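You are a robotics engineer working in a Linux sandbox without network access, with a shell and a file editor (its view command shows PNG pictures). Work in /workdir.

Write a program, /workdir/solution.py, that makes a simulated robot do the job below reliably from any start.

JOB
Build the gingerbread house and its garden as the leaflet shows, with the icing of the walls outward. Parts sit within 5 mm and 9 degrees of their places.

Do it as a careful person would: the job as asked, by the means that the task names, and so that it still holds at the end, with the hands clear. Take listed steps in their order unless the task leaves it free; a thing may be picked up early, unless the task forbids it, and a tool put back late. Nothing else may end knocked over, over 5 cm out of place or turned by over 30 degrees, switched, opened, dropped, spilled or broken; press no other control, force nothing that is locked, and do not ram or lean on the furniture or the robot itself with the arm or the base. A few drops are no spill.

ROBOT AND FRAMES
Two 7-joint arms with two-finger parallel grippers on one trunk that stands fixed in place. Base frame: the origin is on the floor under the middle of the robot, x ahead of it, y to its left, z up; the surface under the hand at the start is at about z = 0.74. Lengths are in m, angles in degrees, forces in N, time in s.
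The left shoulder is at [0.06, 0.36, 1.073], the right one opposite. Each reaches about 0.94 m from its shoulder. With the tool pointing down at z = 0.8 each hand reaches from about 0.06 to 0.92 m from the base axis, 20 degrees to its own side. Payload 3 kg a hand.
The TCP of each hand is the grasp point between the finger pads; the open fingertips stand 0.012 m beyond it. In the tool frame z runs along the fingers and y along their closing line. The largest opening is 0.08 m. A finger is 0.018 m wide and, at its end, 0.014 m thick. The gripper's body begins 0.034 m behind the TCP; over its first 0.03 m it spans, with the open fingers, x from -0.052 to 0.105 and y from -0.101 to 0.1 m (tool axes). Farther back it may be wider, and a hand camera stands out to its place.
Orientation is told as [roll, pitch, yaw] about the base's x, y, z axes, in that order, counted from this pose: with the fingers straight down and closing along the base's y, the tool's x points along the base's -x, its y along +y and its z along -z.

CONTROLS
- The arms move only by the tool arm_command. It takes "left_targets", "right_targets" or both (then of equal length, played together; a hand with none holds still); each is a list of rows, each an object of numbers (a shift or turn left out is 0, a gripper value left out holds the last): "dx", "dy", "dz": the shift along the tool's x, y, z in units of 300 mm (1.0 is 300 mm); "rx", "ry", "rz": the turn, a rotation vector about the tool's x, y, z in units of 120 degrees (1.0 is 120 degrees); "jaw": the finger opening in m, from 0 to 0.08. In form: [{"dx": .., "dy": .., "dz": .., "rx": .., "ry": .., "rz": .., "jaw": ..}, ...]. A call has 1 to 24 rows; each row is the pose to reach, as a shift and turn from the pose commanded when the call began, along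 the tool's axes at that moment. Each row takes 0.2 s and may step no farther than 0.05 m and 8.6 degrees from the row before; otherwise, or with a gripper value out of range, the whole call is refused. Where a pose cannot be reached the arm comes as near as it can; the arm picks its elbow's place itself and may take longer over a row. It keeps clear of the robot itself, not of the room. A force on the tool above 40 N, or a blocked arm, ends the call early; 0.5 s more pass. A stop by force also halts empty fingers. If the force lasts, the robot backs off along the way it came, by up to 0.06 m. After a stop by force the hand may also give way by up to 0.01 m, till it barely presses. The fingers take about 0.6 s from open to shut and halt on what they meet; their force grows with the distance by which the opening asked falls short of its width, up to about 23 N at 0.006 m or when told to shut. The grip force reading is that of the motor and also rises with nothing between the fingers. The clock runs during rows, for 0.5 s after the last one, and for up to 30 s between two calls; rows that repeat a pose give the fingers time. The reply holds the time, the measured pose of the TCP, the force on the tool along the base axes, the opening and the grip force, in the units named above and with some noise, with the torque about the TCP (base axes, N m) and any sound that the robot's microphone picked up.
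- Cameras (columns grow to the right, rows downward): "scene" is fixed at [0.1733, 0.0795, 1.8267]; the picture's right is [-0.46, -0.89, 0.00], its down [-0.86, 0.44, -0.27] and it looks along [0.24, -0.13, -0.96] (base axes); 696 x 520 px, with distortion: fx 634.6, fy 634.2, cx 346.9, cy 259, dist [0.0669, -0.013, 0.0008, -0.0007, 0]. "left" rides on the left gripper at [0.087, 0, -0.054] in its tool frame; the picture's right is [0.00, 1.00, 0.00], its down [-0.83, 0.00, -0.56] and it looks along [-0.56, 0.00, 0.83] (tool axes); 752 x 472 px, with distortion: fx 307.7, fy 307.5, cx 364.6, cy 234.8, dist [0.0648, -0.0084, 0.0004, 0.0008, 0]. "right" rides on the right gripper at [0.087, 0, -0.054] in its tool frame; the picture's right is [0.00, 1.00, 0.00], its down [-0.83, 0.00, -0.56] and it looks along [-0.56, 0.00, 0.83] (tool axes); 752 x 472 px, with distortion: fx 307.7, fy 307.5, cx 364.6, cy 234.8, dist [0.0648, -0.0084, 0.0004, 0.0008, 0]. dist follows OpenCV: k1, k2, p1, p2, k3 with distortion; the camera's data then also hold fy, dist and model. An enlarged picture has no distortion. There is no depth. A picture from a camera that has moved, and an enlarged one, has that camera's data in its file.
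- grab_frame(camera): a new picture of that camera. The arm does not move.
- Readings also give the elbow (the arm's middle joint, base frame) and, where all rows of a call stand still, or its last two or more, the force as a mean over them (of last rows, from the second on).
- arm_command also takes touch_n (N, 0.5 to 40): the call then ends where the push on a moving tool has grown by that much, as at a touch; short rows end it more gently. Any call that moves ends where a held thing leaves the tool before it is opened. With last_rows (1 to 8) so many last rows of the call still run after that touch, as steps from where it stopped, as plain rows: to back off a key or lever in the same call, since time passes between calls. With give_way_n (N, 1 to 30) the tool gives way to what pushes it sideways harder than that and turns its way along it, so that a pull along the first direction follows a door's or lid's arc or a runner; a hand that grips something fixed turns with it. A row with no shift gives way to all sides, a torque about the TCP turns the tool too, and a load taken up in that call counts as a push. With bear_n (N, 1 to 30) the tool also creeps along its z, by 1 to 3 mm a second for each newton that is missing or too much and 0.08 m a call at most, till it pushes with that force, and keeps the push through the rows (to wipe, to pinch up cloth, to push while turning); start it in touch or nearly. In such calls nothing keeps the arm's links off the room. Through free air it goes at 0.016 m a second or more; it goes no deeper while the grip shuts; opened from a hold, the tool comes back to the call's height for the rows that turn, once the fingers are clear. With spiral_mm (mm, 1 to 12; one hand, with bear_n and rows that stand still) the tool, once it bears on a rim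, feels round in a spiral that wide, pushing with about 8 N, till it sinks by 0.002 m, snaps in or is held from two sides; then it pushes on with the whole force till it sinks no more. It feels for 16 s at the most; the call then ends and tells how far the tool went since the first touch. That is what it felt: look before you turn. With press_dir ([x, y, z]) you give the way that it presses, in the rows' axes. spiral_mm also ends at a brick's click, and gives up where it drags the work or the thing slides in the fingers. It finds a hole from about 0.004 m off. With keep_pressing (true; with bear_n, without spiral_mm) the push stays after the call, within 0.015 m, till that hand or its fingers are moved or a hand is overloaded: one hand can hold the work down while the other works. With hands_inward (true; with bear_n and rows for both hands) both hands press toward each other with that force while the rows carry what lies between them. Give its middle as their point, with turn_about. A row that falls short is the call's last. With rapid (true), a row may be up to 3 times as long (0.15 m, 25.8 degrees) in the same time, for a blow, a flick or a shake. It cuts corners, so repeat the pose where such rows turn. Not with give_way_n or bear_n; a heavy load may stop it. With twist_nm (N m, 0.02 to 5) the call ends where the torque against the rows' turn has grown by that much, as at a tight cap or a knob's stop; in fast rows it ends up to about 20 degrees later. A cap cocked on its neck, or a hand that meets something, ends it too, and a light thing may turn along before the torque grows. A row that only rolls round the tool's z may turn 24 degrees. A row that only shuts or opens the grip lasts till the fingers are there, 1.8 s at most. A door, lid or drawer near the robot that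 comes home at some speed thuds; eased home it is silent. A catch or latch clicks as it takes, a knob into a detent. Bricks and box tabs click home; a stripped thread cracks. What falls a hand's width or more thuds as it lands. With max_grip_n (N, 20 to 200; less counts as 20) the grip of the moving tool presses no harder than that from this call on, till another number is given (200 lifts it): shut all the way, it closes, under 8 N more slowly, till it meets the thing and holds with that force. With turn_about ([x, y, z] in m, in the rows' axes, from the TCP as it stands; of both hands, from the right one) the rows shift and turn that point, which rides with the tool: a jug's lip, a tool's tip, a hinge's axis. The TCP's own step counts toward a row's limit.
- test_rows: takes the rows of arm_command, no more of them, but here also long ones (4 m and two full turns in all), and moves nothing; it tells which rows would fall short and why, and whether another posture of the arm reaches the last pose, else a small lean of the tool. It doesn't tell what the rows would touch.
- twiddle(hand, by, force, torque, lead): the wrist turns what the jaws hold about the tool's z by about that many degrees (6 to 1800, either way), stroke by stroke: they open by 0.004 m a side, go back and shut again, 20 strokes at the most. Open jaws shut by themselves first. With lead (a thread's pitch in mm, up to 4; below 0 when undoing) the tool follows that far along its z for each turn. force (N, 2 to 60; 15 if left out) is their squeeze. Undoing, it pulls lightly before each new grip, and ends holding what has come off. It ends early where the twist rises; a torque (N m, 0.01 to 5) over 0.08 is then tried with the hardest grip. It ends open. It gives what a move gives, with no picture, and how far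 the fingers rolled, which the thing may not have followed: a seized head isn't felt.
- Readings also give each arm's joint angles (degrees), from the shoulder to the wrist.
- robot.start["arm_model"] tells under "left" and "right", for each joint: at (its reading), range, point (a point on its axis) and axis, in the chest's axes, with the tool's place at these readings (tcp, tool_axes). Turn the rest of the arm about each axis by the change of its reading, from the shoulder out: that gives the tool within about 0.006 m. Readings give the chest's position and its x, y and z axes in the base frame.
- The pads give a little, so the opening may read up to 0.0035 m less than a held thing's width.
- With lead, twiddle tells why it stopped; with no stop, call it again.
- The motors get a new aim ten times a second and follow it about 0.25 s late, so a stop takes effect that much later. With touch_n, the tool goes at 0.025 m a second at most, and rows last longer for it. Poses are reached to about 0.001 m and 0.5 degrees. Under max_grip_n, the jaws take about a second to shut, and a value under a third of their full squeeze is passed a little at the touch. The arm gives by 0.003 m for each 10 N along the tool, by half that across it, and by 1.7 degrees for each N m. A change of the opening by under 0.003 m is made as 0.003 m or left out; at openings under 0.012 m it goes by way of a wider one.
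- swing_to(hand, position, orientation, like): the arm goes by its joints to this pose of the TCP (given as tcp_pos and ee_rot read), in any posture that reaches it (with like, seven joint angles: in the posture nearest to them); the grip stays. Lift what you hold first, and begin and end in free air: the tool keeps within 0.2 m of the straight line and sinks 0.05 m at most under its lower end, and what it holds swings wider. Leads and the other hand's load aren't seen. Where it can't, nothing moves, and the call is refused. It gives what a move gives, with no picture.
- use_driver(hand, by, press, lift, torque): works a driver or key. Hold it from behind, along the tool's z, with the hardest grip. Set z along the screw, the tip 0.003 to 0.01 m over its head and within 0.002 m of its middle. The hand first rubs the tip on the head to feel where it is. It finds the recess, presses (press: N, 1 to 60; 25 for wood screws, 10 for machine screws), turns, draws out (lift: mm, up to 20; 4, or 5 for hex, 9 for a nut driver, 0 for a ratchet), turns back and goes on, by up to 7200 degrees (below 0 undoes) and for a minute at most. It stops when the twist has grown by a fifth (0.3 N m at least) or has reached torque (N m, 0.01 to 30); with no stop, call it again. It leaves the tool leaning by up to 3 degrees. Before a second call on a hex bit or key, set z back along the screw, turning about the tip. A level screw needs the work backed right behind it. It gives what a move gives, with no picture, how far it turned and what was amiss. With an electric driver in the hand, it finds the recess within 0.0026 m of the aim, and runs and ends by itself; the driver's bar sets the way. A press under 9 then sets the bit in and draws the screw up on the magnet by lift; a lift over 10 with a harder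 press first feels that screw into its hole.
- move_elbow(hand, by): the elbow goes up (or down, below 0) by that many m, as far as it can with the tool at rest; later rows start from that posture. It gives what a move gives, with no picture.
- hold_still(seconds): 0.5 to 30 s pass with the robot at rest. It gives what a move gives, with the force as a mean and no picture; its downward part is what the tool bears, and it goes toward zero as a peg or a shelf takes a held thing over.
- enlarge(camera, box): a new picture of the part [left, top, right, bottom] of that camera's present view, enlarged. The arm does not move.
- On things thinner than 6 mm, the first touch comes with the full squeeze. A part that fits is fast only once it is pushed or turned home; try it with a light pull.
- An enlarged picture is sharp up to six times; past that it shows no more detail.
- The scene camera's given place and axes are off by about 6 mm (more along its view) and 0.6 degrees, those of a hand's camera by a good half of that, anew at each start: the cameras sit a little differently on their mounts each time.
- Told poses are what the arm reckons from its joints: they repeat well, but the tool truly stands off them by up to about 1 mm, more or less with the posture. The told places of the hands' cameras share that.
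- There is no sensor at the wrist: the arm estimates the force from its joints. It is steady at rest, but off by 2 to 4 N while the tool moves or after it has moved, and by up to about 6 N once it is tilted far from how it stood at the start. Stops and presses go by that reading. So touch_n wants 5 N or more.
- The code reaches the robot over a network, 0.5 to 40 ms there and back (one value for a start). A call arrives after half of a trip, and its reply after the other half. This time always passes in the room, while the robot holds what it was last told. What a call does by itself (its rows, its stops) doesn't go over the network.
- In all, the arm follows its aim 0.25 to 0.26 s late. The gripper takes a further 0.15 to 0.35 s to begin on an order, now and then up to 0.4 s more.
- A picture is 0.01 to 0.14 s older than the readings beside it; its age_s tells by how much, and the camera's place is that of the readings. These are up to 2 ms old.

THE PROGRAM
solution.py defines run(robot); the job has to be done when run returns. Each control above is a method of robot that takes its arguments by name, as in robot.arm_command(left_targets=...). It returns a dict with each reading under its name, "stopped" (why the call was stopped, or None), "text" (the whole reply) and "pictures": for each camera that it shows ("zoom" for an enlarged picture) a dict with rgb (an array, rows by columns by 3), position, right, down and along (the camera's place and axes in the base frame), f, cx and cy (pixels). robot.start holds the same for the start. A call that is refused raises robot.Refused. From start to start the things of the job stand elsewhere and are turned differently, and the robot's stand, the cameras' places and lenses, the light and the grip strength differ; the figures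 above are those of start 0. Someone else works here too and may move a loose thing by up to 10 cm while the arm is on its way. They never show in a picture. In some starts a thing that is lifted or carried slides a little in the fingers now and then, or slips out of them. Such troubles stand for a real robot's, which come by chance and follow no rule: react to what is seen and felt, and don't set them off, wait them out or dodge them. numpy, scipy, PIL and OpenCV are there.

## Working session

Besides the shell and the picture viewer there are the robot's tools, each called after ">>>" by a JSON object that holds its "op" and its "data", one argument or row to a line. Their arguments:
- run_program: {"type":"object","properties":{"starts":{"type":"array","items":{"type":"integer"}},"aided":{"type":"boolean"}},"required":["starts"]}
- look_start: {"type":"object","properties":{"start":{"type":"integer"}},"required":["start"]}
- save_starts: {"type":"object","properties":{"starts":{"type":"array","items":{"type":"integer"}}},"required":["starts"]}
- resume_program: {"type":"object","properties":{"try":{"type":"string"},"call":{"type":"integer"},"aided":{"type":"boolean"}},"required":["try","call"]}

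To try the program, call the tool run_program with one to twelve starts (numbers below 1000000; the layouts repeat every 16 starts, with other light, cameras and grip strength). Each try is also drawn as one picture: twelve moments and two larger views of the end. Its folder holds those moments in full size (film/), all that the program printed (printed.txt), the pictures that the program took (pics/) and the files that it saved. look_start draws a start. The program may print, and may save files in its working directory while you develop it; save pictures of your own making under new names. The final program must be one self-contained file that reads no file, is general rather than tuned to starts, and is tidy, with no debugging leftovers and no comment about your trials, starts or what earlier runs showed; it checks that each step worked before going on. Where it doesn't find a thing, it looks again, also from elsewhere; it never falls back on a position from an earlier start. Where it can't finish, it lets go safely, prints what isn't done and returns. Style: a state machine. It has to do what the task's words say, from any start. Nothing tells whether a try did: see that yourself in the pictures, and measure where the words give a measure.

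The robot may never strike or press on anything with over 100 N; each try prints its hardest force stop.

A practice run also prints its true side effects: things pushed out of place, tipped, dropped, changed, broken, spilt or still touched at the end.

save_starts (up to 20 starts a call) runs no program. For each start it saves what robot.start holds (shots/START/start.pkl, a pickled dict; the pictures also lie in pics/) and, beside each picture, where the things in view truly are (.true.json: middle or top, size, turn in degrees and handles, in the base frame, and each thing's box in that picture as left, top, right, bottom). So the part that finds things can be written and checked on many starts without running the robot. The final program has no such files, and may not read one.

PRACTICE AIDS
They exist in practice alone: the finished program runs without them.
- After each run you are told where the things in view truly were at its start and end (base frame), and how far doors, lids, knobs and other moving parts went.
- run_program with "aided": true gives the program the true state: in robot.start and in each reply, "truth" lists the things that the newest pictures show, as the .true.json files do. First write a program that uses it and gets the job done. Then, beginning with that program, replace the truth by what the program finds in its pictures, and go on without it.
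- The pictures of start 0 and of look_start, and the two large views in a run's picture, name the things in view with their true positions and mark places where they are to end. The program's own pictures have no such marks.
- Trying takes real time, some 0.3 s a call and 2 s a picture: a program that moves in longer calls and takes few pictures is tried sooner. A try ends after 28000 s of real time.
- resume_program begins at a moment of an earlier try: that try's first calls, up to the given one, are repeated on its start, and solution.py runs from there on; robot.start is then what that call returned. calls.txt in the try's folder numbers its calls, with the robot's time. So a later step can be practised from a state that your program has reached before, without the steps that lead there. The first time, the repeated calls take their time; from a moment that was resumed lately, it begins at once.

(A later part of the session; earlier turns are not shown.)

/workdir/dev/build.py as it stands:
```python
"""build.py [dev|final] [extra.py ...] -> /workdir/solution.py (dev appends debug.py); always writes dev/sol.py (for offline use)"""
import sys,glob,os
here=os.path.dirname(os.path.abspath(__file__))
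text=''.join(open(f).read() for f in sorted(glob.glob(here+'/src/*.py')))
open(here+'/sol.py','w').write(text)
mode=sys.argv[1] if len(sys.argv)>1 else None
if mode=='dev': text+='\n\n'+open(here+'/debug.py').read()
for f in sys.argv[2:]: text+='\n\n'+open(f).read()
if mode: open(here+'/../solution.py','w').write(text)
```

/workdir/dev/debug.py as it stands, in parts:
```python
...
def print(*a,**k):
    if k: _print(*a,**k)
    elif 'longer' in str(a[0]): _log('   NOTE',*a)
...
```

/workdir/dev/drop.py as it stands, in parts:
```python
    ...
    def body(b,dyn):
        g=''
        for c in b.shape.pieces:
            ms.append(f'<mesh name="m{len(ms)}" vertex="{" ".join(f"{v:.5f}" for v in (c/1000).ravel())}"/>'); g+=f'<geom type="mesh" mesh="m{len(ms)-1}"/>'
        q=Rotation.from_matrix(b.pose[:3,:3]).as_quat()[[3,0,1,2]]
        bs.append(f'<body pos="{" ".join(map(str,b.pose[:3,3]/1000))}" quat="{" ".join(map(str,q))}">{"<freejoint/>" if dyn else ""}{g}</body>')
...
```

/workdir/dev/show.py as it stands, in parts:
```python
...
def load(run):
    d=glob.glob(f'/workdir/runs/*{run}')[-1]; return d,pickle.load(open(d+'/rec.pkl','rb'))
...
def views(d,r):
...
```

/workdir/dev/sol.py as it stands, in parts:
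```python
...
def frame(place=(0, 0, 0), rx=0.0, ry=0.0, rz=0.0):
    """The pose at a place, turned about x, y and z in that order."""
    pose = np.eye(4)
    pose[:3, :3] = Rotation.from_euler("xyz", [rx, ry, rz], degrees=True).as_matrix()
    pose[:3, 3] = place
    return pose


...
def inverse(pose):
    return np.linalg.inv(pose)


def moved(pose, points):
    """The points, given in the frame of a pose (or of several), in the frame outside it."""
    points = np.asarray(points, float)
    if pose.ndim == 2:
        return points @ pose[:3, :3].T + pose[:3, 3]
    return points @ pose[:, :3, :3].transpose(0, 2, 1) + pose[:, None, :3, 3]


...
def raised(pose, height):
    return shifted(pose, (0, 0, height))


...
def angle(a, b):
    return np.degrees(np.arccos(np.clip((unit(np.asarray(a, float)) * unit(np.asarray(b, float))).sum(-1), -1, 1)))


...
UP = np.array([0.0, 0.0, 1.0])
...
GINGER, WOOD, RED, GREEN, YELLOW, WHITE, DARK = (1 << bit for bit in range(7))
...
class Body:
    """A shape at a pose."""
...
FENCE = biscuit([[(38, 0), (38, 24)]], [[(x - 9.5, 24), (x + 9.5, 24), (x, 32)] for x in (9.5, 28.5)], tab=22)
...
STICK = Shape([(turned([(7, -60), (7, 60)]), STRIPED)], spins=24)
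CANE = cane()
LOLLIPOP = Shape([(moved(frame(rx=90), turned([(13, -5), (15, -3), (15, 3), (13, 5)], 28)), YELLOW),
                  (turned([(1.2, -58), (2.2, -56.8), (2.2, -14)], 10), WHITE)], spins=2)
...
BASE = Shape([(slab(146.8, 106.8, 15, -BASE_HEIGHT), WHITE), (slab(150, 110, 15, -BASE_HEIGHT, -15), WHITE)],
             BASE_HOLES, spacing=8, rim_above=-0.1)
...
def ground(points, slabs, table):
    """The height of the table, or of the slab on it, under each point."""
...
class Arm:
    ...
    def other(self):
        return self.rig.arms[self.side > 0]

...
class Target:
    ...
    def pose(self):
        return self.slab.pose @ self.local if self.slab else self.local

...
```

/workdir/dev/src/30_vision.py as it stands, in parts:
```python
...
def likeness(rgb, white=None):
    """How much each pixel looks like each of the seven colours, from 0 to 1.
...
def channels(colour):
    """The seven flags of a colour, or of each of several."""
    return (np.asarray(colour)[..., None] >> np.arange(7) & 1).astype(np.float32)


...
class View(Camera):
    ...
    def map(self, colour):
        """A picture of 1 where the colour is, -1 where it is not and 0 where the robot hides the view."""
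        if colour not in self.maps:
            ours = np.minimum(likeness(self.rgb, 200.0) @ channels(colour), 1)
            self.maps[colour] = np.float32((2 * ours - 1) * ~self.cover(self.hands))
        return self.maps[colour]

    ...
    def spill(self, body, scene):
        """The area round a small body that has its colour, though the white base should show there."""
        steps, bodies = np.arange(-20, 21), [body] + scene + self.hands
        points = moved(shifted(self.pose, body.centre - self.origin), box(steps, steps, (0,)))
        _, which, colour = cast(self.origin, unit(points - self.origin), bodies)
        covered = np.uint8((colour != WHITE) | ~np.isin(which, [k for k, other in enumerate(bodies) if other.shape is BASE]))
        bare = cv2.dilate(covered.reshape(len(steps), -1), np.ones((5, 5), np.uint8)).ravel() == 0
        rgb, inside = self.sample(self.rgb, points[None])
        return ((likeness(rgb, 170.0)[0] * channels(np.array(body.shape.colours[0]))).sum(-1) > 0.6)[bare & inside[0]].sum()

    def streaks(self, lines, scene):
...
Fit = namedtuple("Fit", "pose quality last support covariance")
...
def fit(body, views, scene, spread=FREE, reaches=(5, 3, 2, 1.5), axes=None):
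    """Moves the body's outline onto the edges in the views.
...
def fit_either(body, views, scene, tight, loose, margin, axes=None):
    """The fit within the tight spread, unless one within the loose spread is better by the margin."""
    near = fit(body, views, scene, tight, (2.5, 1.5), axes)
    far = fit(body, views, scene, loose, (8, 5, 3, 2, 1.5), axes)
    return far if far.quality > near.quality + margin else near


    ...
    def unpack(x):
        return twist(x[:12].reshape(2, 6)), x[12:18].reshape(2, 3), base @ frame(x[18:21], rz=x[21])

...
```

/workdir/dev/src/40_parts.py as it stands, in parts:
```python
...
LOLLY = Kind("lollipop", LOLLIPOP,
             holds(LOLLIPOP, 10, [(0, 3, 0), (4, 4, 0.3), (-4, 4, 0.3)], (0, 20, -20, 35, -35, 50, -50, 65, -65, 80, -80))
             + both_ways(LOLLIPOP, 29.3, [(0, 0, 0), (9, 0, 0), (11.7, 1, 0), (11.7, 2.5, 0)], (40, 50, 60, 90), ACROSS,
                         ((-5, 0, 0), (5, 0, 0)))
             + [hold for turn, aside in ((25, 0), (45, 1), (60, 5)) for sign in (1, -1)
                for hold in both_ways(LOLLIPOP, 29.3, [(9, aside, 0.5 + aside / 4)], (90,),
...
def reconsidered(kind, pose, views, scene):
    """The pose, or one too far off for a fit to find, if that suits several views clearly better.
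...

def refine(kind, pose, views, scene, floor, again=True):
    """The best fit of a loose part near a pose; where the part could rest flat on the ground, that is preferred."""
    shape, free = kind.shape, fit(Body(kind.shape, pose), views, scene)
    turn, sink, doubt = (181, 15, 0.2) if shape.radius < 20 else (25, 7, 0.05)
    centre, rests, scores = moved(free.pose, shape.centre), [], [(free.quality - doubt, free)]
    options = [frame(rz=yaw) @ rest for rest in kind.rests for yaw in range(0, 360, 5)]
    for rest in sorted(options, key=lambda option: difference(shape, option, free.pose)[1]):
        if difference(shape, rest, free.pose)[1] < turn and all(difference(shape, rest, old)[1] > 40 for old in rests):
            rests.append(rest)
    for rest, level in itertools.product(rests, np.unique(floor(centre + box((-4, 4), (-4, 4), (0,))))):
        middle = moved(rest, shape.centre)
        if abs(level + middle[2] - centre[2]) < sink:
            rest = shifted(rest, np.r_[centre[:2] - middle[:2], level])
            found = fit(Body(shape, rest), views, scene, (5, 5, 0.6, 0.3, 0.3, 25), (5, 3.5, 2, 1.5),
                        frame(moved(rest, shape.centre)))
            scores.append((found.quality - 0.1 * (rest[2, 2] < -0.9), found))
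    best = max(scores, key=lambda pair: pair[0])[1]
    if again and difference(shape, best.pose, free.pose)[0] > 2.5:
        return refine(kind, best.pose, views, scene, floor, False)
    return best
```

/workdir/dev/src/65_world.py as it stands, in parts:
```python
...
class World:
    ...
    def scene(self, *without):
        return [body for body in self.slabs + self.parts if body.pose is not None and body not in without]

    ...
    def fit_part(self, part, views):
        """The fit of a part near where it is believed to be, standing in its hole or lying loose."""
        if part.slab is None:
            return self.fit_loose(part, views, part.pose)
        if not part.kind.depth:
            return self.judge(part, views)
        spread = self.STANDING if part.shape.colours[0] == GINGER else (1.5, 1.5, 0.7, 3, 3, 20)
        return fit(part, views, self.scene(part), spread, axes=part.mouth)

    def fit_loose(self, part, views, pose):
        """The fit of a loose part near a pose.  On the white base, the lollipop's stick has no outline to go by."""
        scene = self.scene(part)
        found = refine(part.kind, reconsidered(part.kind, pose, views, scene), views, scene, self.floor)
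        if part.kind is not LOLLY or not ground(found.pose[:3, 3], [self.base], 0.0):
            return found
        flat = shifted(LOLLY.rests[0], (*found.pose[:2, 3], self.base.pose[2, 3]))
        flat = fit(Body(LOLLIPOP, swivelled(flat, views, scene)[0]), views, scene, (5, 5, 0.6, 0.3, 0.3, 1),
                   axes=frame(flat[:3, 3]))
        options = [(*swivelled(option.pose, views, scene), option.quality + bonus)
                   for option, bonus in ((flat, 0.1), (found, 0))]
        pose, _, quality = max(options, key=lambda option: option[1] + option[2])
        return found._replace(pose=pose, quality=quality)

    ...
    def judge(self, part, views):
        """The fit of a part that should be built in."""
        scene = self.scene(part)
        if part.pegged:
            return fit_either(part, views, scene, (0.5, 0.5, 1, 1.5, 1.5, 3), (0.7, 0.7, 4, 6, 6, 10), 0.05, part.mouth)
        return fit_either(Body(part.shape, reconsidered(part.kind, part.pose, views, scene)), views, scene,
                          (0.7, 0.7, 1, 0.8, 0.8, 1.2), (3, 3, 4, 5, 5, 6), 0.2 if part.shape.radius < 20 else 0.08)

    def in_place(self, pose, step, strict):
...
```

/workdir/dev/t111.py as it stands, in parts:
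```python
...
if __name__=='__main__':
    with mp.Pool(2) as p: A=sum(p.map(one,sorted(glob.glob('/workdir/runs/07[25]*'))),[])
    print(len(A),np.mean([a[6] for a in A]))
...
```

```bash
cd /workdir; d=runs/075_start172; cat $d/printed.txt | cut -c1-200 | tail -20; grep -n "" $d/log.txt | awk 'f||/green gumdrop/{f=1;print}' | cut -c1-190 | tail -150; sed -n 88,103p dev/src/40_parts.py
```

```text
1027:   #661 follow BASE v[864, 868, 871, 877] q=0.90/0.74 s256 d=[-0.2 -0.5  0.5  0.  -0.   0.1]
1028:   #662 anchor BASE v[864] q=0.93/0.93 s86 d=[-0.2 -0.4  0.2  0.  -0.   0.1]
1029:   #663 anchor BASE v[868] q=0.93/0.93 s50 d=[-0.5 -0.4  0.2 -0.  -0.   0. ]
1030:   #664 anchor BASE v[871] q=1.00/1.00 s55 d=[-0.  -0.2  0.3 -0.   0.   0. ]
1031:   #665 anchor BASE v[877] q=0.69/0.69 s64 d=[-0.1 -0.5  0.7  0.   0.   0.1]
1032:   #666 judge FENCE v[864, 868, 871, 877] q=0.90/0.93 s395 d=[-0.   0.6  0.3  0.6  0.1 -0. ]
1033:   #667 judge FENCE v[864, 868, 871, 877] q=0.90/0.93 s398 d=[-0.   0.8  0.4  1.   0.1 -0. ]
1034:   #668 judge FENCE v[864, 868, 871, 877] q=0.90/0.97 s440 d=[-0.2  0.5 -0.1  0.7  0.1  0.1]
1035:   #669 judge FENCE v[864, 868, 871, 877] q=0.90/0.98 s443 d=[-0.2  0.6  0.1  1.   0.1  0.1]
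1036:   #670 judge RED_GUMDROP v[864, 868, 871, 877] q=0.87/0.82 s62 d=[ 0.1 -0.1 -0.4 -0.   0.1 -0. ]
1037:   #671 judge RED_GUMDROP v[864, 868, 871, 877] q=0.85/0.64 s71 d=[-2.1 -0.9 -0.2 -3.6  7.3 -0.5]
1038:   #672 judge GREEN_GUMDROP v[864, 868, 871, 877] q=0.79/0.70 s51 d=[ 1.  -0.1 -0.9  0.   0.  -0.1]
1039:   #673 judge GREEN_GUMDROP v[864, 868, 871, 877] q=0.85/0.74 s57 d=[-1.3  2.3 -0.7  9.8  9.   2.4]
1040:   #674 judge GREEN_GUMDROP v[864, 868, 871, 877] q=0.41/0.47 s21 d=[ 0.2 -0.2 -2.   0.1  0.1 -0. ]
1041:   #675 judge GREEN_GUMDROP v[864, 868, 871, 877] q=0.60/0.58 s38 d=[ 4.9 -4.9  0.9  4.2  4.7  1.4]
1042:   #676 anchor BASE v[883] q=0.77/0.80 s56 d=[ 1.3 -0.8  0.9  0.   0.  -0.1]
1043:   #677 anchor BASE v[886] q=0.33/0.81 s31 d=[ 0.5  0.5  0.1  0.  -0.   0. ]
1044:   #678 judge GREEN_GUMDROP v[886, 883] q=0.25/0.35 s8 d=[ 0.7 -1.6  0.5  0.   0.  -0.1]
1045:   #679 judge GREEN_GUMDROP v[886, 883] q=0.52/0.45 s26 d=[ 0.3 -2.   6.7 -5.2 11.4 -4.1]
1046:   #680 judge RED_GUMDROP v[864, 868, 871, 877] q=0.79/0.70 s46 d=[-0.8  0.1 -0.6 -0.  -0.1  0. ]
1047:   #681 judge RED_GUMDROP v[864, 868, 871, 877] q=0.81/0.61 s46 d=[-2.4  1.5 -0.8  5.7  4.6 -1. ]
1048:   #682 judge CANE v[864, 868, 871, 877] q=0.84/1.00 s171 d=[0.2 0.3 0.4 0.9 1.2 0.7]
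1049:   #683 judge CANE v[864, 868, 871, 877] q=0.84/1.00 s179 d=[0.8 0.5 0.2 1.2 0.4 1.6]
1050:   #684 judge CANE v[864, 868, 871, 877] q=0.89/0.87 s185 d=[ 0.3  0.2  0.7 -0.   0.5 -2.3]
1051:   #685 judge CANE v[864, 868, 871, 877] q=0.87/0.90 s182 d=[ 0.2  0.1  1.  -0.4  0.9 -2.6]
1052:   #686 judge LOLLIPOP v[864, 868, 871, 877] q=0.84/0.97 s107 d=[ 1.1  0.2  0.6 -0.3  1.2  0.5]
1053:   #687 judge LOLLIPOP v[864, 868, 871, 877] q=0.84/0.98 s107 d=[ 1.2  0.2  0.7 -0.5  1.5  0.6]
1054:   #688 judge UPPER_TREE v[864, 868, 871, 877] q=0.65/0.69 s189 d=[-0.5 -0.4 -1.3 -0.3  0.8 -0.5]
1055:   #689 judge UPPER_TREE v[864, 868, 871, 877] q=0.66/0.66 s190 d=[-0.4 -0.3 -1.6 -0.2  0.9 -1. ]
1056:   #690 judge UPPER_TREE v[864, 868, 871, 877] q=0.38/0.08 s63 d=[ 0.3  0.4 -1.6  0.5 -0.9  0.5]
1057:   #691 judge UPPER_TREE v[864, 868, 871, 877] q=0.36/0.06 s71 d=[ 0.7  2.4 -2.7  2.1 -1.8  3. ]
1058:   #692 anchor BASE v[889] q=0.85/0.85 s38 d=[ 0.9  1.5  0.4 -0.  -0.  -0. ]
1059:   #693 anchor BASE v[893] q=0.77/0.85 s34 d=[ 0.1  0.1 -0.2  0.  -0.  -0.1]
1060:   #694 judge UPPER_TREE v[893, 889] q=0.57/0.74 s88 d=[ 0.7 -0.5 -0.5 -0.3  0.4 -1.7]
1061:   #695 judge UPPER_TREE v[893, 889] q=0.58/0.71 s90 d=[ 0.5 -0.2 -0.5  0.2  1.  -2.3]
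1062:   #696 reconsidered STICK v[864, 868, 871, 877] q=0.31/0.22 s111 d=[-0.2  0.1  1.4  0.1  0.5  0.1]
1063:   #697 reconsidered STICK v[864, 868, 871, 877] q=0.35/0.24 s124 d=[-0.3  0.1  3.2  0.   0.6  0.1]
1064:   #698 reconsidered STICK v[864, 868, 871, 877] q=0.42/0.29 s152 d=[-0.2  0.1  5.6  0.   0.5  0.1]
1065:   #699 reconsidered STICK v[864, 868, 871, 877] q=0.43/0.36 s157 d=[-0.4 -0.1 -0.8  0.   0.9  0.1]
1066:   #700 reconsidered STICK v[864, 868, 871, 877] q=0.44/0.39 s191 d=[ 0.9  1.   3.5 -0.   0.3  0.1]
1067:   #701 reconsidered STICK v[864, 868, 871, 877] q=0.49/0.47 s202 d=[0.6 1.1 5.3 0.  0.3 0. ]
1068:   #702 reconsidered STICK v[864, 868, 871, 877] q=0.51/0.46 s205 d=[ 1.1  0.8 -1.5  0.   0.2  0.1]
1069:   #703 reconsidered STICK v[864, 868, 871, 877] q=0.59/0.39 s218 d=[ 0.3  0.1 -0.9 -0.1  0.3  0.1]
1070:   #704 reconsidered STICK v[864, 868, 871, 877] q=0.55/0.44 s217 d=[ 1.4  0.8 -0.2  0.2  0.2  0.1]
1071:   #705 reconsidered STICK v[864, 868, 871, 877] q=0.54/0.47 s213 d=[ 1.5  0.9 -4.5  0.1  0.2  0.2]
1072:   #706 reconsidered STICK v[864, 868, 871, 877] q=0.48/0.42 s195 d=[ 1.5  0.8 -1.3  0.2  0.1  0.1]
1073:   #707 reconsidered STICK v[864, 868, 871, 877] q=0.43/0.42 s183 d=[ 1.6  0.9 -1.9  0.2  0.4  0.1]
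1074:   #708 reconsidered STICK v[864, 868, 871, 877] q=0.40/0.45 s163 d=[ 1.7  0.8 -0.1  0.2  0.7  0.1]
1075:   #709 reconsidered STICK v[864, 868, 871, 877] q=0.37/0.44 s151 d=[ 1.   0.8 -3.5  0.4  0.2  0. ]
1076:   #710 reconsidered STICK v[864, 868, 871, 877] q=0.35/0.37 s143 d=[ 2.9  0.6 -5.7  0.2  2.1  0.1]
1077:   #711 judge STICK v[864, 868, 871, 877] q=0.60/0.41 s226 d=[ 0.2  0.  -0.8  0.   0.2  0.1]
1078:   #712 judge STICK v[864, 868, 871, 877] q=0.62/0.51 s247 d=[ 1.   0.9 -0.6  0.   0.2  3.5]
1079:   #713 judge ROOF v[864, 868, 871, 877] q=0.75/0.91 s241 d=[-0.4 -0.2 -0.6 -0.2  0.2  0.1]
1080:   #714 judge ROOF v[864, 868, 871, 877] q=0.80/0.89 s255 d=[-0.6 -0.6 -1.3 -0.2 -0.1  0.1]
1081:   #715 judge ROOF v[864, 868, 871, 877] q=0.62/0.64 s262 d=[-0.3 -0.3  0.9  0.3  0.5  0. ]
1082:   #716 judge ROOF v[864, 868, 871, 877] q=0.67/0.65 s272 d=[-0.9  0.   1.3  0.7  2.9 -0.2]
1083:   NOTE green gumdrop: no longer in its place
1084:   cpu 4.6
1085:15 CHOOSE call 893 clock 1438
1086:15 STUDY call 893 clock 1438
1087:   #717 refine GREEN_GUMDROP v[896, 899] q=0.91/1.00 s43 d=[-1.1  1.5 -1.4 19.7 30.4 -6.6]
1088:      at [566.9 -34.2 759.6  12.   41.7 174.5] rivals [(0.65, 59), (0.59, 121)]
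1089:15 PLAN call 899 clock 1448
1090:   cpu 12.1
1091:15 DRAG call 899 clock 1448
1092:   NOTE drag(green gumdrop [-12. -10.] cost -4.8 way [0. 0.] tool [ 557.2  -31.2  798.2   14.5   46.3 -154.2])
1093:   #718 approach GREEN_GUMDROP v[907] q=0.00/0.00 s0 d=[ 0.  0.  0. -0. -0. -0.]
1094:   STOP 910 arm_command row 11 (left hand): the force on the tool changed by as much as was asked; the commanded pose now lies on the row's line, as far along as the tool got [array([0.
1095:   #719 follow BASE v[923, 927, 931] q=0.82/0.92 s187 d=[ 0.3  0.3  0.2 -0.  -0.  -0.1]
1096:   #720 refine GREEN_GUMDROP v[923, 927, 931] q=0.84/0.00 s56 d=[  -0.6   -0.2   19.2 -178.8   -0.    -5.6]
1097:      at [ 554.2  -31.5  768.1 -179.9   88.2  158.4] rivals [(0.87, 167), (0.79, 172)]
1098:   #721 refine GREEN_GUMDROP v[923, 927, 931] q=0.84/0.00 s56 d=[  -4.7  -11.2    9.8 -162.    17.7   67.5]
1099:      at [ 554.2  -31.5  768.1 -179.9   88.2  158.4] rivals [(0.87, 167), (0.79, 172)]
1100:   cpu 16.2
1101:15 CHOOSE call 931 clock 1529
1102:15 STUDY call 931 clock 1529
1103:   #722 refine GREEN_GUMDROP v[934, 938] q=0.67/0.71 s47 d=[ 0.1 -0.2  0.1 -0.7  0.  -0. ]
1104:      at [569.1 -41.7 767.5 179.8  88.2 -40.8] rivals [(0.62, 172), (0.52, 92)]
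1105:   #723 refine GREEN_GUMDROP v[934, 938] q=0.67/0.71 s47 d=[   0.1   -4.    17.7 -161.     0.    -5.1]
1106:      at [569.1 -41.7 767.5 179.8  88.2 -40.8] rivals [(0.62, 172), (0.52, 92)]
1107:   #724 refine GREEN_GUMDROP v[934, 938] q=0.68/0.70 s48 d=[ -8.6   1.   12.1  22.4 102.3  10.9]
1108:      at [569.2 -41.7 767.5 179.4  88.2 -40.7] rivals [(0.78, 104), (0.61, 172)]
1109:   cpu 4.0
1110:15 PLAN call 938 clock 1539
1111:   cpu 5.6
1112:15 DRAG call 938 clock 1539
1113:   NOTE drag(green gumdrop [-135.   49.] cost -3.6 way [0. 0.] tool [ 558.   -37.1  796.2   14.5   46.3 -154.2])
1114:   #725 approach GREEN_GUMDROP v[943] q=0.09/0.60 s3 d=[-0.   1.8  0.1  0.2 -0.   0. ]
1115:   STOP 946 arm_command row 12 (right hand): the force on the tool changed by as much as was asked; the commanded pose now lies on the row's line, as far along as the tool got [array([-
1116:   #726 follow BASE v[959, 963, 966] q=0.68/0.50 s150 d=[-0.2 -1.2  0.4 -0.   0.  -0.1]
1117:   #727 refine GREEN_GUMDROP v[959, 963, 966] q=0.00/0.00 s0 d=[-0.  0.  0. -0.  0. -0.]
1118:      at [433.1   7.4 767.5 179.8  88.2 -40.8] rivals []
1119:   #728 fit_part GREEN_GUMDROP v[959, 963, 966] q=0.76/0.72 s22 d=[-0.4  1.6 -0.1 -0.6  0.2 -7.2]
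1120:   cpu 5.5
1121:15 CHOOSE call 966 clock 1604
1122:15 STUDY call 966 clock 1604
1123:   #729 fit_part GREEN_GUMDROP v[971, 974] q=0.64/0.82 s27 d=[ 1.5 -1.4 -0.7 -4.3 -0.7  5.6]
1124:15 PLAN call 974 clock 1616
1125:-1 INSPECT call 974 clock 1616
1126:   #730 follow BASE v[979, 983, 987, 991] q=0.88/0.88 s309 d=[-0.2 -1.1  0.3  0.  -0.   0. ]
1127:   #731 anchor BASE v[979] q=0.75/0.75 s42 d=[-0.3 -0.4  0.4 -0.  -0.  -0. ]
1128:   #732 anchor BASE v[983] q=0.90/0.90 s90 d=[ 0.4 -0.5  0.2  0.  -0.  -0. ]
1129:   #733 anchor BASE v[987] q=1.00/1.00 s50 d=[-0.2 -0.1  0.1 -0.   0.   0.1]
1130:   #734 anchor BASE v[991] q=0.88/0.88 s116 d=[-0.3 -1.2  0.5  0.   0.   0. ]
1131:   #735 judge FENCE v[979, 983, 987, 991] q=0.79/0.76 s353 d=[ 0.1 -0.2  0.3 -0.1  0.3  0.3]
1132:   #736 judge FENCE v[979, 983, 987, 991] q=0.79/0.68 s383 d=[0.1 1.8 0.6 4.2 0.6 0.1]
1133:   #737 judge FENCE v[979, 983, 987, 991] q=0.80/0.75 s381 d=[-0.  -0.1 -0.1  0.2 -0.1  0.1]
1134:   #738 judge FENCE v[979, 983, 987, 991] q=0.76/0.79 s346 d=[-0.3 -1.3  0.1 -2.4  0.   0.1]
1135:   #739 judge RED_GUMDROP v[979, 983, 987, 991] q=0.77/0.77 s40 d=[ 0.3 -0.1 -0.1 -0.   0.1 -0. ]
1136:   #740 judge RED_GUMDROP v[979, 983, 987, 991] q=0.79/0.75 s45 d=[-0.4 -0.5 -0.2 -2.4  3.7  0.5]
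1137:   #741 judge GREEN_GUMDROP v[979, 983, 987, 991] q=0.89/1.00 s47 d=[ 1.3  0.  -0.4 -0.  -0.   0.1]
1138:   #742 judge GREEN_GUMDROP v[979, 983, 987, 991] q=0.86/0.97 s46 d=[ 2.7 -0.8 -0.9 -3.9 -4.1 -1.2]
1139:   #743 judge GREEN_GUMDROP v[979, 983, 987, 991] q=0.74/0.77 s46 d=[ 0.6  1.3 -0.4 -0.2  0.   0. ]
1140:   #744 judge GREEN_GUMDROP v[979, 983, 987, 991] q=0.74/0.77 s44 d=[ 1.5  2.3 -1.8 -1.3 -3.6 -2.1]
1141:   #745 judge RED_GUMDROP v[979, 983, 987, 991] q=0.74/0.49 s44 d=[-1.2 -0.  -0.1  0.  -0.2  0. ]
1142:   #746 judge RED_GUMDROP v[979, 983, 987, 991] q=0.83/0.69 s51 d=[-0.8 -1.6 -0.6 -5.3 -3.4 -2.3]
1143:   #747 judge CANE v[979, 983, 987, 991] q=0.77/0.76 s185 d=[ 0.5 -0.1  0.4 -0.1  0.7  0.9]
1144:   #748 judge CANE v[979, 983, 987, 991] q=0.80/0.84 s194 d=[-0.4  0.   0.6 -0.1  2.2  1.2]
1145:   #749 judge CANE v[979, 983, 987, 991] q=0.78/0.88 s178 d=[ 0.4 -0.3  0.6 -0.6  0.2 -3.8]
1146:   #750 judge CANE v[979, 983, 987, 991] q=0.77/0.85 s175 d=[ 0.2 -0.9  0.9 -1.3  0.7 -3.9]
1147:   #751 judge LOLLIPOP v[979, 983, 987, 991] q=0.87/1.00 s119 d=[ 1.  -0.2  0.8  0.2  1.1  1.1]
1148:   #752 judge LOLLIPOP v[979, 983, 987, 991] q=0.88/1.00 s119 d=[ 1.  -0.2  1.   0.1  1.3  1.1]
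1149:   #753 judge UPPER_TREE v[979, 983, 987, 991] q=0.71/0.76 s141 d=[ 0.2 -0.5 -0.  -0.2 -0.6 -0.9]
1150:   #754 judge UPPER_TREE v[979, 983, 987, 991] q=0.71/0.78 s145 d=[ 0.2 -0.7  0.4 -0.4 -0.9 -1.1]
1151:   #755 judge UPPER_TREE v[979, 983, 987, 991] q=0.28/0.20 s58 d=[ 0.5  0.3 -0.7  0.6 -0.9  0.6]
1152:   #756 judge UPPER_TREE v[979, 983, 987, 991] q=0.49/0.30 s83 d=[ 0.4 -0.6 -3.5  4.4  0.2  0.4]
1153:   #757 reconsidered STICK v[979, 983, 987, 991] q=0.18/0.49 s57 d=[0.2 0.  2.7 0.  0.2 0. ]
1154:   #758 reconsidered STICK v[979, 983, 987, 991] q=0.24/0.60 s78 d=[ 0.1 -0.1  3.9 -0.1  0.4  0. ]
1155:   #759 reconsidered STICK v[979, 983, 987, 991] q=0.40/0.61 s129 d=[0.8 0.2 5.3 0.1 0.7 0. ]
1156:   #760 reconsidered STICK v[979, 983, 987, 991] q=0.36/0.66 s115 d=[0.4 0.  2.9 0.  0.6 0. ]
1157:   #761 reconsidered STICK v[979, 983, 987, 991] q=0.47/0.77 s155 d=[0.8 0.1 4.5 0.  0.4 0. ]
1158:   #762 reconsidered STICK v[979, 983, 987, 991] q=0.49/0.76 s166 d=[ 1.1  0.1  5.3  0.1 -0.2  0. ]
1159:   #763 reconsidered STICK v[979, 983, 987, 991] q=0.59/0.82 s194 d=[ 1.1  0.1  6.1  0.1 -0.3  0. ]
1160:   #764 reconsidered STICK v[979, 983, 987, 991] q=0.62/0.83 s207 d=[ 1.5  0.1 -1.2  0.1 -0.7 -0. ]
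1161:   #765 reconsidered STICK v[979, 983, 987, 991] q=0.55/0.69 s196 d=[ 1.2  0.1 -0.5  0.1 -1.5 -0. ]
1162:   #766 reconsidered STICK v[979, 983, 987, 991] q=0.48/0.68 s169 d=[ 0.6 -0.  -0.3 -0.   0.3  0. ]
1163:   #767 reconsidered STICK v[979, 983, 987, 991] q=0.49/0.59 s187 d=[ 1.3  0.1 -3.3 -0.   0.3 -0. ]
1164:   #768 reconsidered STICK v[979, 983, 987, 991] q=0.43/0.54 s156 d=[ 1.   0.  -1.4 -0.2  0.5 -0. ]
1165:   #769 reconsidered STICK v[979, 983, 987, 991] q=0.46/0.58 s170 d=[ 0.9  0.  -4.4  0.  -0.2  0. ]
1166:   #770 reconsidered STICK v[979, 983, 987, 991] q=0.43/0.50 s156 d=[ 0.7  0.  -4.7  0.2 -1.3 -0. ]
1167:   #771 reconsidered STICK v[979, 983, 987, 991] q=0.39/0.53 s143 d=[ 0.5 -0.  -4.   0.1 -0.7  0. ]
1168:   #772 judge STICK v[979, 983, 987, 991] q=0.58/0.78 s178 d=[ 0.7  0.  -1.  -0.   0.2  0. ]
1169:   #773 judge STICK v[979, 983, 987, 991] q=0.61/0.81 s216 d=[ 3.2  0.1 -1.1 -0.4 -2.6  8.5]
1170:   #774 judge ROOF v[979, 983, 987, 991] q=0.71/0.53 s214 d=[-0.2 -0.4  0.1  0.  -0.  -0.2]
1171:   #775 judge ROOF v[979, 983, 987, 991] q=0.70/0.52 s211 d=[-0.2 -0.7  0.   0.1  0.  -0.2]
1172:   #776 judge ROOF v[979, 983, 987, 991] q=0.65/0.80 s236 d=[-0.3 -0.5  1.   0.2  0.5  0.4]
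1173:   #777 judge ROOF v[979, 983, 987, 991] q=0.62/0.54 s222 d=[-2.2 -0.4  1.1 -1.   5.6  2.2]
1174:   cpu 4.8
1175:-1 PARK call 991 clock 1646
1176:END calls 993 cpu 249
             + across([(9.5, 14, 0.8)], (55, 62, 70))
             + across([(0, 2, 0.5), (4, 2, 1)], (135, 155, 180))
             + holds(shape, 20, [(x, 6, 1) for x in (0, 4)], plane=frame((0, 0, 10), rx=90)))
    return Kind(name, shape, grips, shape.spins, 6, ((0.8, 0), (2, 0.3), (3.5, 1.5)),
                *([resting(shape, frame(ry=tilt)) for tilt in tilts] for tilts in ((0, 91.8, 180), (0, 24, 91.8, 130))))


ONE_WAY = np.eye(4)[None]
ACROSS = frame(rz=90)
SLOT_DROPS = ((1.5, 0), (5, 0.3), (8, 0.8))
RETURN_DROPS = ((0.8, 0), (4, 1), (8, 2))
LOOSE_DROPS = RETURN_DROPS + ((14, 4), (22, 6))
LYING_PLATE = (frame((0, 0, 4), rx=90), frame((0, 0, 4), rx=-90))


def plate_kind(name, shape, heights, foot, tilts=(0,), spins=ONE_WAY, depth=14, drops=SLOT_DROPS):
```

```bash
cd /workdir; python - <<'E'
import re
p='dev/src/30_vision.py'; s=open(p).read()
old="""        covered = np.uint8((colour != WHITE) | ~np.isin(which, [k for k, other in enumerate(bodies) if other.shape is BASE]))
"""
new="""        bases = [k for k, other in enumerate(bodies) if other.shape is BASE]
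        covered = np.uint8((colour != WHITE) | ~np.isin(which, bases))
"""
assert old in s; s=s.replace(old,new)
old="""        return ((likeness(rgb, 170.0)[0] * channels(np.array(body.shape.colours[0]))).sum(-1) > 0.6)[bare & inside[0]].sum()
"""
new="""        alike = (likeness(rgb, 170.0)[0] * channels(np.array(body.shape.colours[0]))).sum(-1) > 0.6
        return alike[bare & inside[0]].sum()
"""
assert old in s; s=s.replace(old,new); open(p,'w').write(s)

p='dev/src/40_parts.py'; s=open(p).read()
old="def refine(kind, pose, views, scene, floor, again=True):"
new='''def or_cocked(shape, found, views, scene):
    """The fit as it is; but if a gumdrop's colour spills over its upright outline, that of one cocked on its hole."""
    if (shape.radius >= 20 or found.pose[2, 2] < 0.97 or found.quality < 0.2
            or max(view.spill(Body(shape, found.pose), scene) for view in views) <= 20):
        return found
    middle = frame(moved(found.pose, shape.centre))
    poses = (raised(middle @ frame(rz=yaw) @ frame(ry=30) @ frame(rz=-yaw) @ inverse(middle) @ found.pose, 2)
             for yaw in range(0, 360, 60))
    cocked = max((fit(Body(shape, pose), views, scene, (2.5, 2.5, 1.5, 10, 10, 1), (5, 3, 1.5)) for pose in poses),
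                 key=lambda option: option.quality * option.support)
    return cocked if cocked.quality > 0.55 and cocked.support > found.support else found


'''+old
assert old in s; s=s.replace(old,new); open(p,'w').write(s)

p='dev/src/65_world.py'; s=open(p).read()
old="""        return fit(part, views, self.scene(part), spread, axes=part.mouth)
"""
new="""        scene = self.scene(part)
        return or_cocked(part.shape, fit(part, views, scene, spread, axes=part.mouth), views, scene)
"""
assert old in s; s=s.replace(old,new)
old="""        if part.kind is not LOLLY or not ground(found.pose[:3, 3], [self.base], 0.0):
            return found
"""
new="""        if not ground(found.pose[:3, 3], [self.base], 0.0):
            return found
        if part.kind is not LOLLY:
            return or_cocked(part.shape, found, views, scene)
"""
assert old in s; s=s.replace(old,new)
old="""        return fit_either(Body(part.shape, reconsidered(part.kind, part.pose, views, scene)), views, scene,
                          (0.7, 0.7, 1, 0.8, 0.8, 1.2), (3, 3, 4, 5, 5, 6), 0.2 if part.shape.radius < 20 else 0.08)
"""
new="""        found = fit_either(Body(part.shape, reconsidered(part.kind, part.pose, views, scene)), views, scene,
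                           (0.7, 0.7, 1, 0.8, 0.8, 1.2), (3, 3, 4, 5, 5, 6), 0.2 if part.shape.radius < 20 else 0.08)
        return or_cocked(part.shape, found, views, scene)
"""
assert old in s; s=s.replace(old,new); open(p,'w').write(s)
E
grep -n "^PEGGED" dev/src/*.py; python dev/build.py; cd dev; cat > t112.py <<'E'
from show import *
import time, multiprocessing as mp
def one(d):
    R=pickle.load(open(d+'/rec.pkl','rb'))['rec']; out=[]
    for k,r in enumerate(R):
        if 'GUMDROP' in r['name'] and r['who'] in('judge','fit_part','refine'):
            V=views(d,r); sc=unpack(r['scene']); sh=getattr(sol,r['name']); t=time.time()
            f=sol.Fit(r['pose'],r['q'],0,r['s'] if 's' in r else r['support'],None)
            g=sol.or_cocked(sh,f,V,sc)
            sp=max(v.spill(Body(sh,f.pose),sc) for v in V) if f.pose[2,2]>0.97 else -1
            out.append((d[-7:],k,r['state'],r['who'],round(r['q'],2),round(f.support),int(sp),g is not f,round(g.quality,2),round(g.support),round(float(angle(g.pose[:3,2],UP)))))
    return out
if __name__=='__main__':
    print({n:round(getattr(sol,n).radius,1) for n in 'RED_GUMDROP LOLLIPOP CANE FENCE STICK'.split()})
    with mp.Pool(8) as p: A=sum(p.map(one,sorted(glob.glob('/workdir/runs/07[25]*'))),[])
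    print(len(A))
    for a in sorted(A,key=lambda a:-a[6])[:25]: print(*a)
E
python - <<'E'
import pickle,glob
print(pickle.load(open('/workdir/runs/075_start172/rec.pkl','rb'))['rec'][728].keys())
E
nproc; timeout 200 python t112.py
```

```text
dev/src/40_parts.py:159:PEGGED = (CANDY_CANE, LOLLY)
dict_keys(['who', 'step', 'state', 'name', 'sq', 'start', 'pose', 'q', 'scene', 'views'])
2
{'RED_GUMDROP': np.float64(13.1), 'LOLLIPOP': np.float64(36.6), 'CANE': np.float64(42.0), 'FENCE': np.float64(41.0), 'STICK': np.float64(60.4)}
multiprocessing.pool.RemoteTraceback: 
"""
Traceback (most recent call last):
  File "/workdir/dev/t112.py", line 8, in one
    f=sol.Fit(r['pose'],r['q'],0,r['s'] if 's' in r else r['support'],None)
                                                         ~^^^^^^^^^^^
KeyError: 'support'
"""

The above exception was the direct cause of the following exception:

Traceback (most recent call last):
  File "/workdir/dev/t112.py", line 15, in <module>
    with mp.Pool(8) as p: A=sum(p.map(one,sorted(glob.glob('/workdir/runs/07[25]*'))),[])
                                ~~~~~^^^^^^^^^^^^^^^^^^^^^^^^^^^^^^^^^^^^^^^^^^^^^^^^
KeyError: 'support'
```

```bash
cd /workdir/dev; python - <<'E'
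s=open('t112.py').read()
s=s.replace("f=sol.Fit(r['pose'],r['q'],0,r['s'] if 's' in r else r['support'],None)","f=sol.Fit(r['pose'],r['q'],0,fit(Body(sh,r['pose']),V,sc,(0.1,)*6,(1.5,)).support,None)").replace("mp.Pool(8)","mp.Pool(2)")
open('t112.py','w').write(s)
E
timeout 250 python t112.py
```

```text
{'RED_GUMDROP': np.float64(13.1), 'LOLLIPOP': np.float64(36.6), 'CANE': np.float64(42.0), 'FENCE': np.float64(41.0), 'STICK': np.float64(60.4)}
791
tart172 565 verify judge 0.79 10 119 True 0.88 32 51
tart172 674 inspect judge 0.41 23 93 True 0.86 70 47
tart172 566 verify judge 0.66 13 78 True 0.88 32 45
tart172 744 inspect judge 0.74 45 71 True 0.79 71 47
tart172 678 inspect judge 0.25 8 64 True 0.79 48 48
tart172 728 drag fit_part 0.76 22 60 True 0.85 67 43
tart172 675 inspect judge 0.6 40 54 True 0.82 68 46
tart172 679 inspect judge 0.52 25 54 True 0.78 48 48
tart172 743 inspect judge 0.74 47 51 True 0.81 73 45
tart172 729 study fit_part 0.64 29 46 True 0.72 38 24
tart175 788 inspect judge 0.86 40 9 False 0.86 40 8
tart164 645 inspect judge 0.88 48 7 False 0.88 48 4
tart175 613 verify judge 0.56 37 7 False 0.56 37 0
tart172 525 verify judge 0.78 9 6 False 0.78 9 0
tart172 526 verify judge 0.92 18 6 False 0.92 18 5
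tart175 609 verify judge 0.55 11 6 False 0.55 11 0
tart175 550 verify judge 0.71 26 4 False 0.71 26 0
tart164 647 inspect judge 0.87 48 3 False 0.87 48 5
tart164 644 inspect judge 0.85 45 2 False 0.85 45 0
tart158 648 inspect judge 0.83 45 1 False 0.83 45 4
tart169 497 verify judge 0.64 9 1 False 0.64 9 0
tart158 87 survey fit_part 0.0 0 0 False 0.0 0 0
tart158 88 survey fit_part 0.0 0 0 False 0.0 0 0
tart158 89 survey refine 1.0 84 0 False 1.0 84 0
tart158 90 survey fit_part 0.0 0 0 False 0.0 0 0
```

```bash
cd /workdir; python dev/build.py final; cp solution.py dev/final_076.py; diff dev/final_071.py solution.py; awk 'length>124' solution.py | wc -l; python -c "import ast;ast.parse(open('solution.py').read())"; python -m pyflakes solution.py 2>&1 | head
```

```text
487a488,499
>     def spill(self, body, scene):
>         """The area round a small body that has its colour, though the white base should show there."""
>         steps, bodies = np.arange(-20, 21), [body] + scene + self.hands
>         points = moved(shifted(self.pose, body.centre - self.origin), box(steps, steps, (0,)))
>         _, which, colour = cast(self.origin, unit(points - self.origin), bodies)
>         bases = [k for k, other in enumerate(bodies) if other.shape is BASE]
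>         covered = np.uint8((colour != WHITE) | ~np.isin(which, bases))
>         bare = cv2.dilate(covered.reshape(len(steps), -1), np.ones((5, 5), np.uint8)).ravel() == 0
>         rgb, inside = self.sample(self.rgb, points[None])
>         alike = (likeness(rgb, 170.0)[0] * channels(np.array(body.shape.colours[0]))).sum(-1) > 0.6
>         return alike[bare & inside[0]].sum()
> 
978a991,1003
> def or_cocked(shape, found, views, scene):
>     """The fit as it is; but if a gumdrop's colour spills over its upright outline, that of one cocked on its hole."""
>     if (shape.radius >= 20 or found.pose[2, 2] < 0.97 or found.quality < 0.2
>             or max(view.spill(Body(shape, found.pose), scene) for view in views) <= 20):
>         return found
>     middle = frame(moved(found.pose, shape.centre))
>     poses = (raised(middle @ frame(rz=yaw) @ frame(ry=30) @ frame(rz=-yaw) @ inverse(middle) @ found.pose, 2)
>              for yaw in range(0, 360, 60))
>     cocked = max((fit(Body(shape, pose), views, scene, (2.5, 2.5, 1.5, 10, 10, 1), (5, 3, 1.5)) for pose in poses),
>                  key=lambda option: option.quality * option.support)
>     return cocked if cocked.quality > 0.55 and cocked.support > found.support else found
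> 
> 
1831c1856,1857
<         return fit(part, views, self.scene(part), spread, axes=part.mouth)
---
>         scene = self.scene(part)
>         return or_cocked(part.shape, fit(part, views, scene, spread, axes=part.mouth), views, scene)
1837c1863
<         if part.kind is not LOLLY or not ground(found.pose[:3, 3], [self.base], 0.0):
---
>         if not ground(found.pose[:3, 3], [self.base], 0.0):
1838a1865,1866
>         if part.kind is not LOLLY:
>             return or_cocked(part.shape, found, views, scene)
1912,1913c1940,1942
<         return fit_either(Body(part.shape, reconsidered(part.kind, part.pose, views, scene)), views, scene,
<                           (0.7, 0.7, 1, 0.8, 0.8, 1.2), (3, 3, 4, 5, 5, 6), 0.2 if part.shape.radius < 20 else 0.08)
---
>         found = fit_either(Body(part.shape, reconsidered(part.kind, part.pose, views, scene)), views, scene,
>                            (0.7, 0.7, 1, 0.8, 0.8, 1.2), (3, 3, 4, 5, 5, 6), 0.2 if part.shape.radius < 20 else 0.08)
>         return or_cocked(part.shape, found, views, scene)
0
python3.13: No module named pyflakes
```

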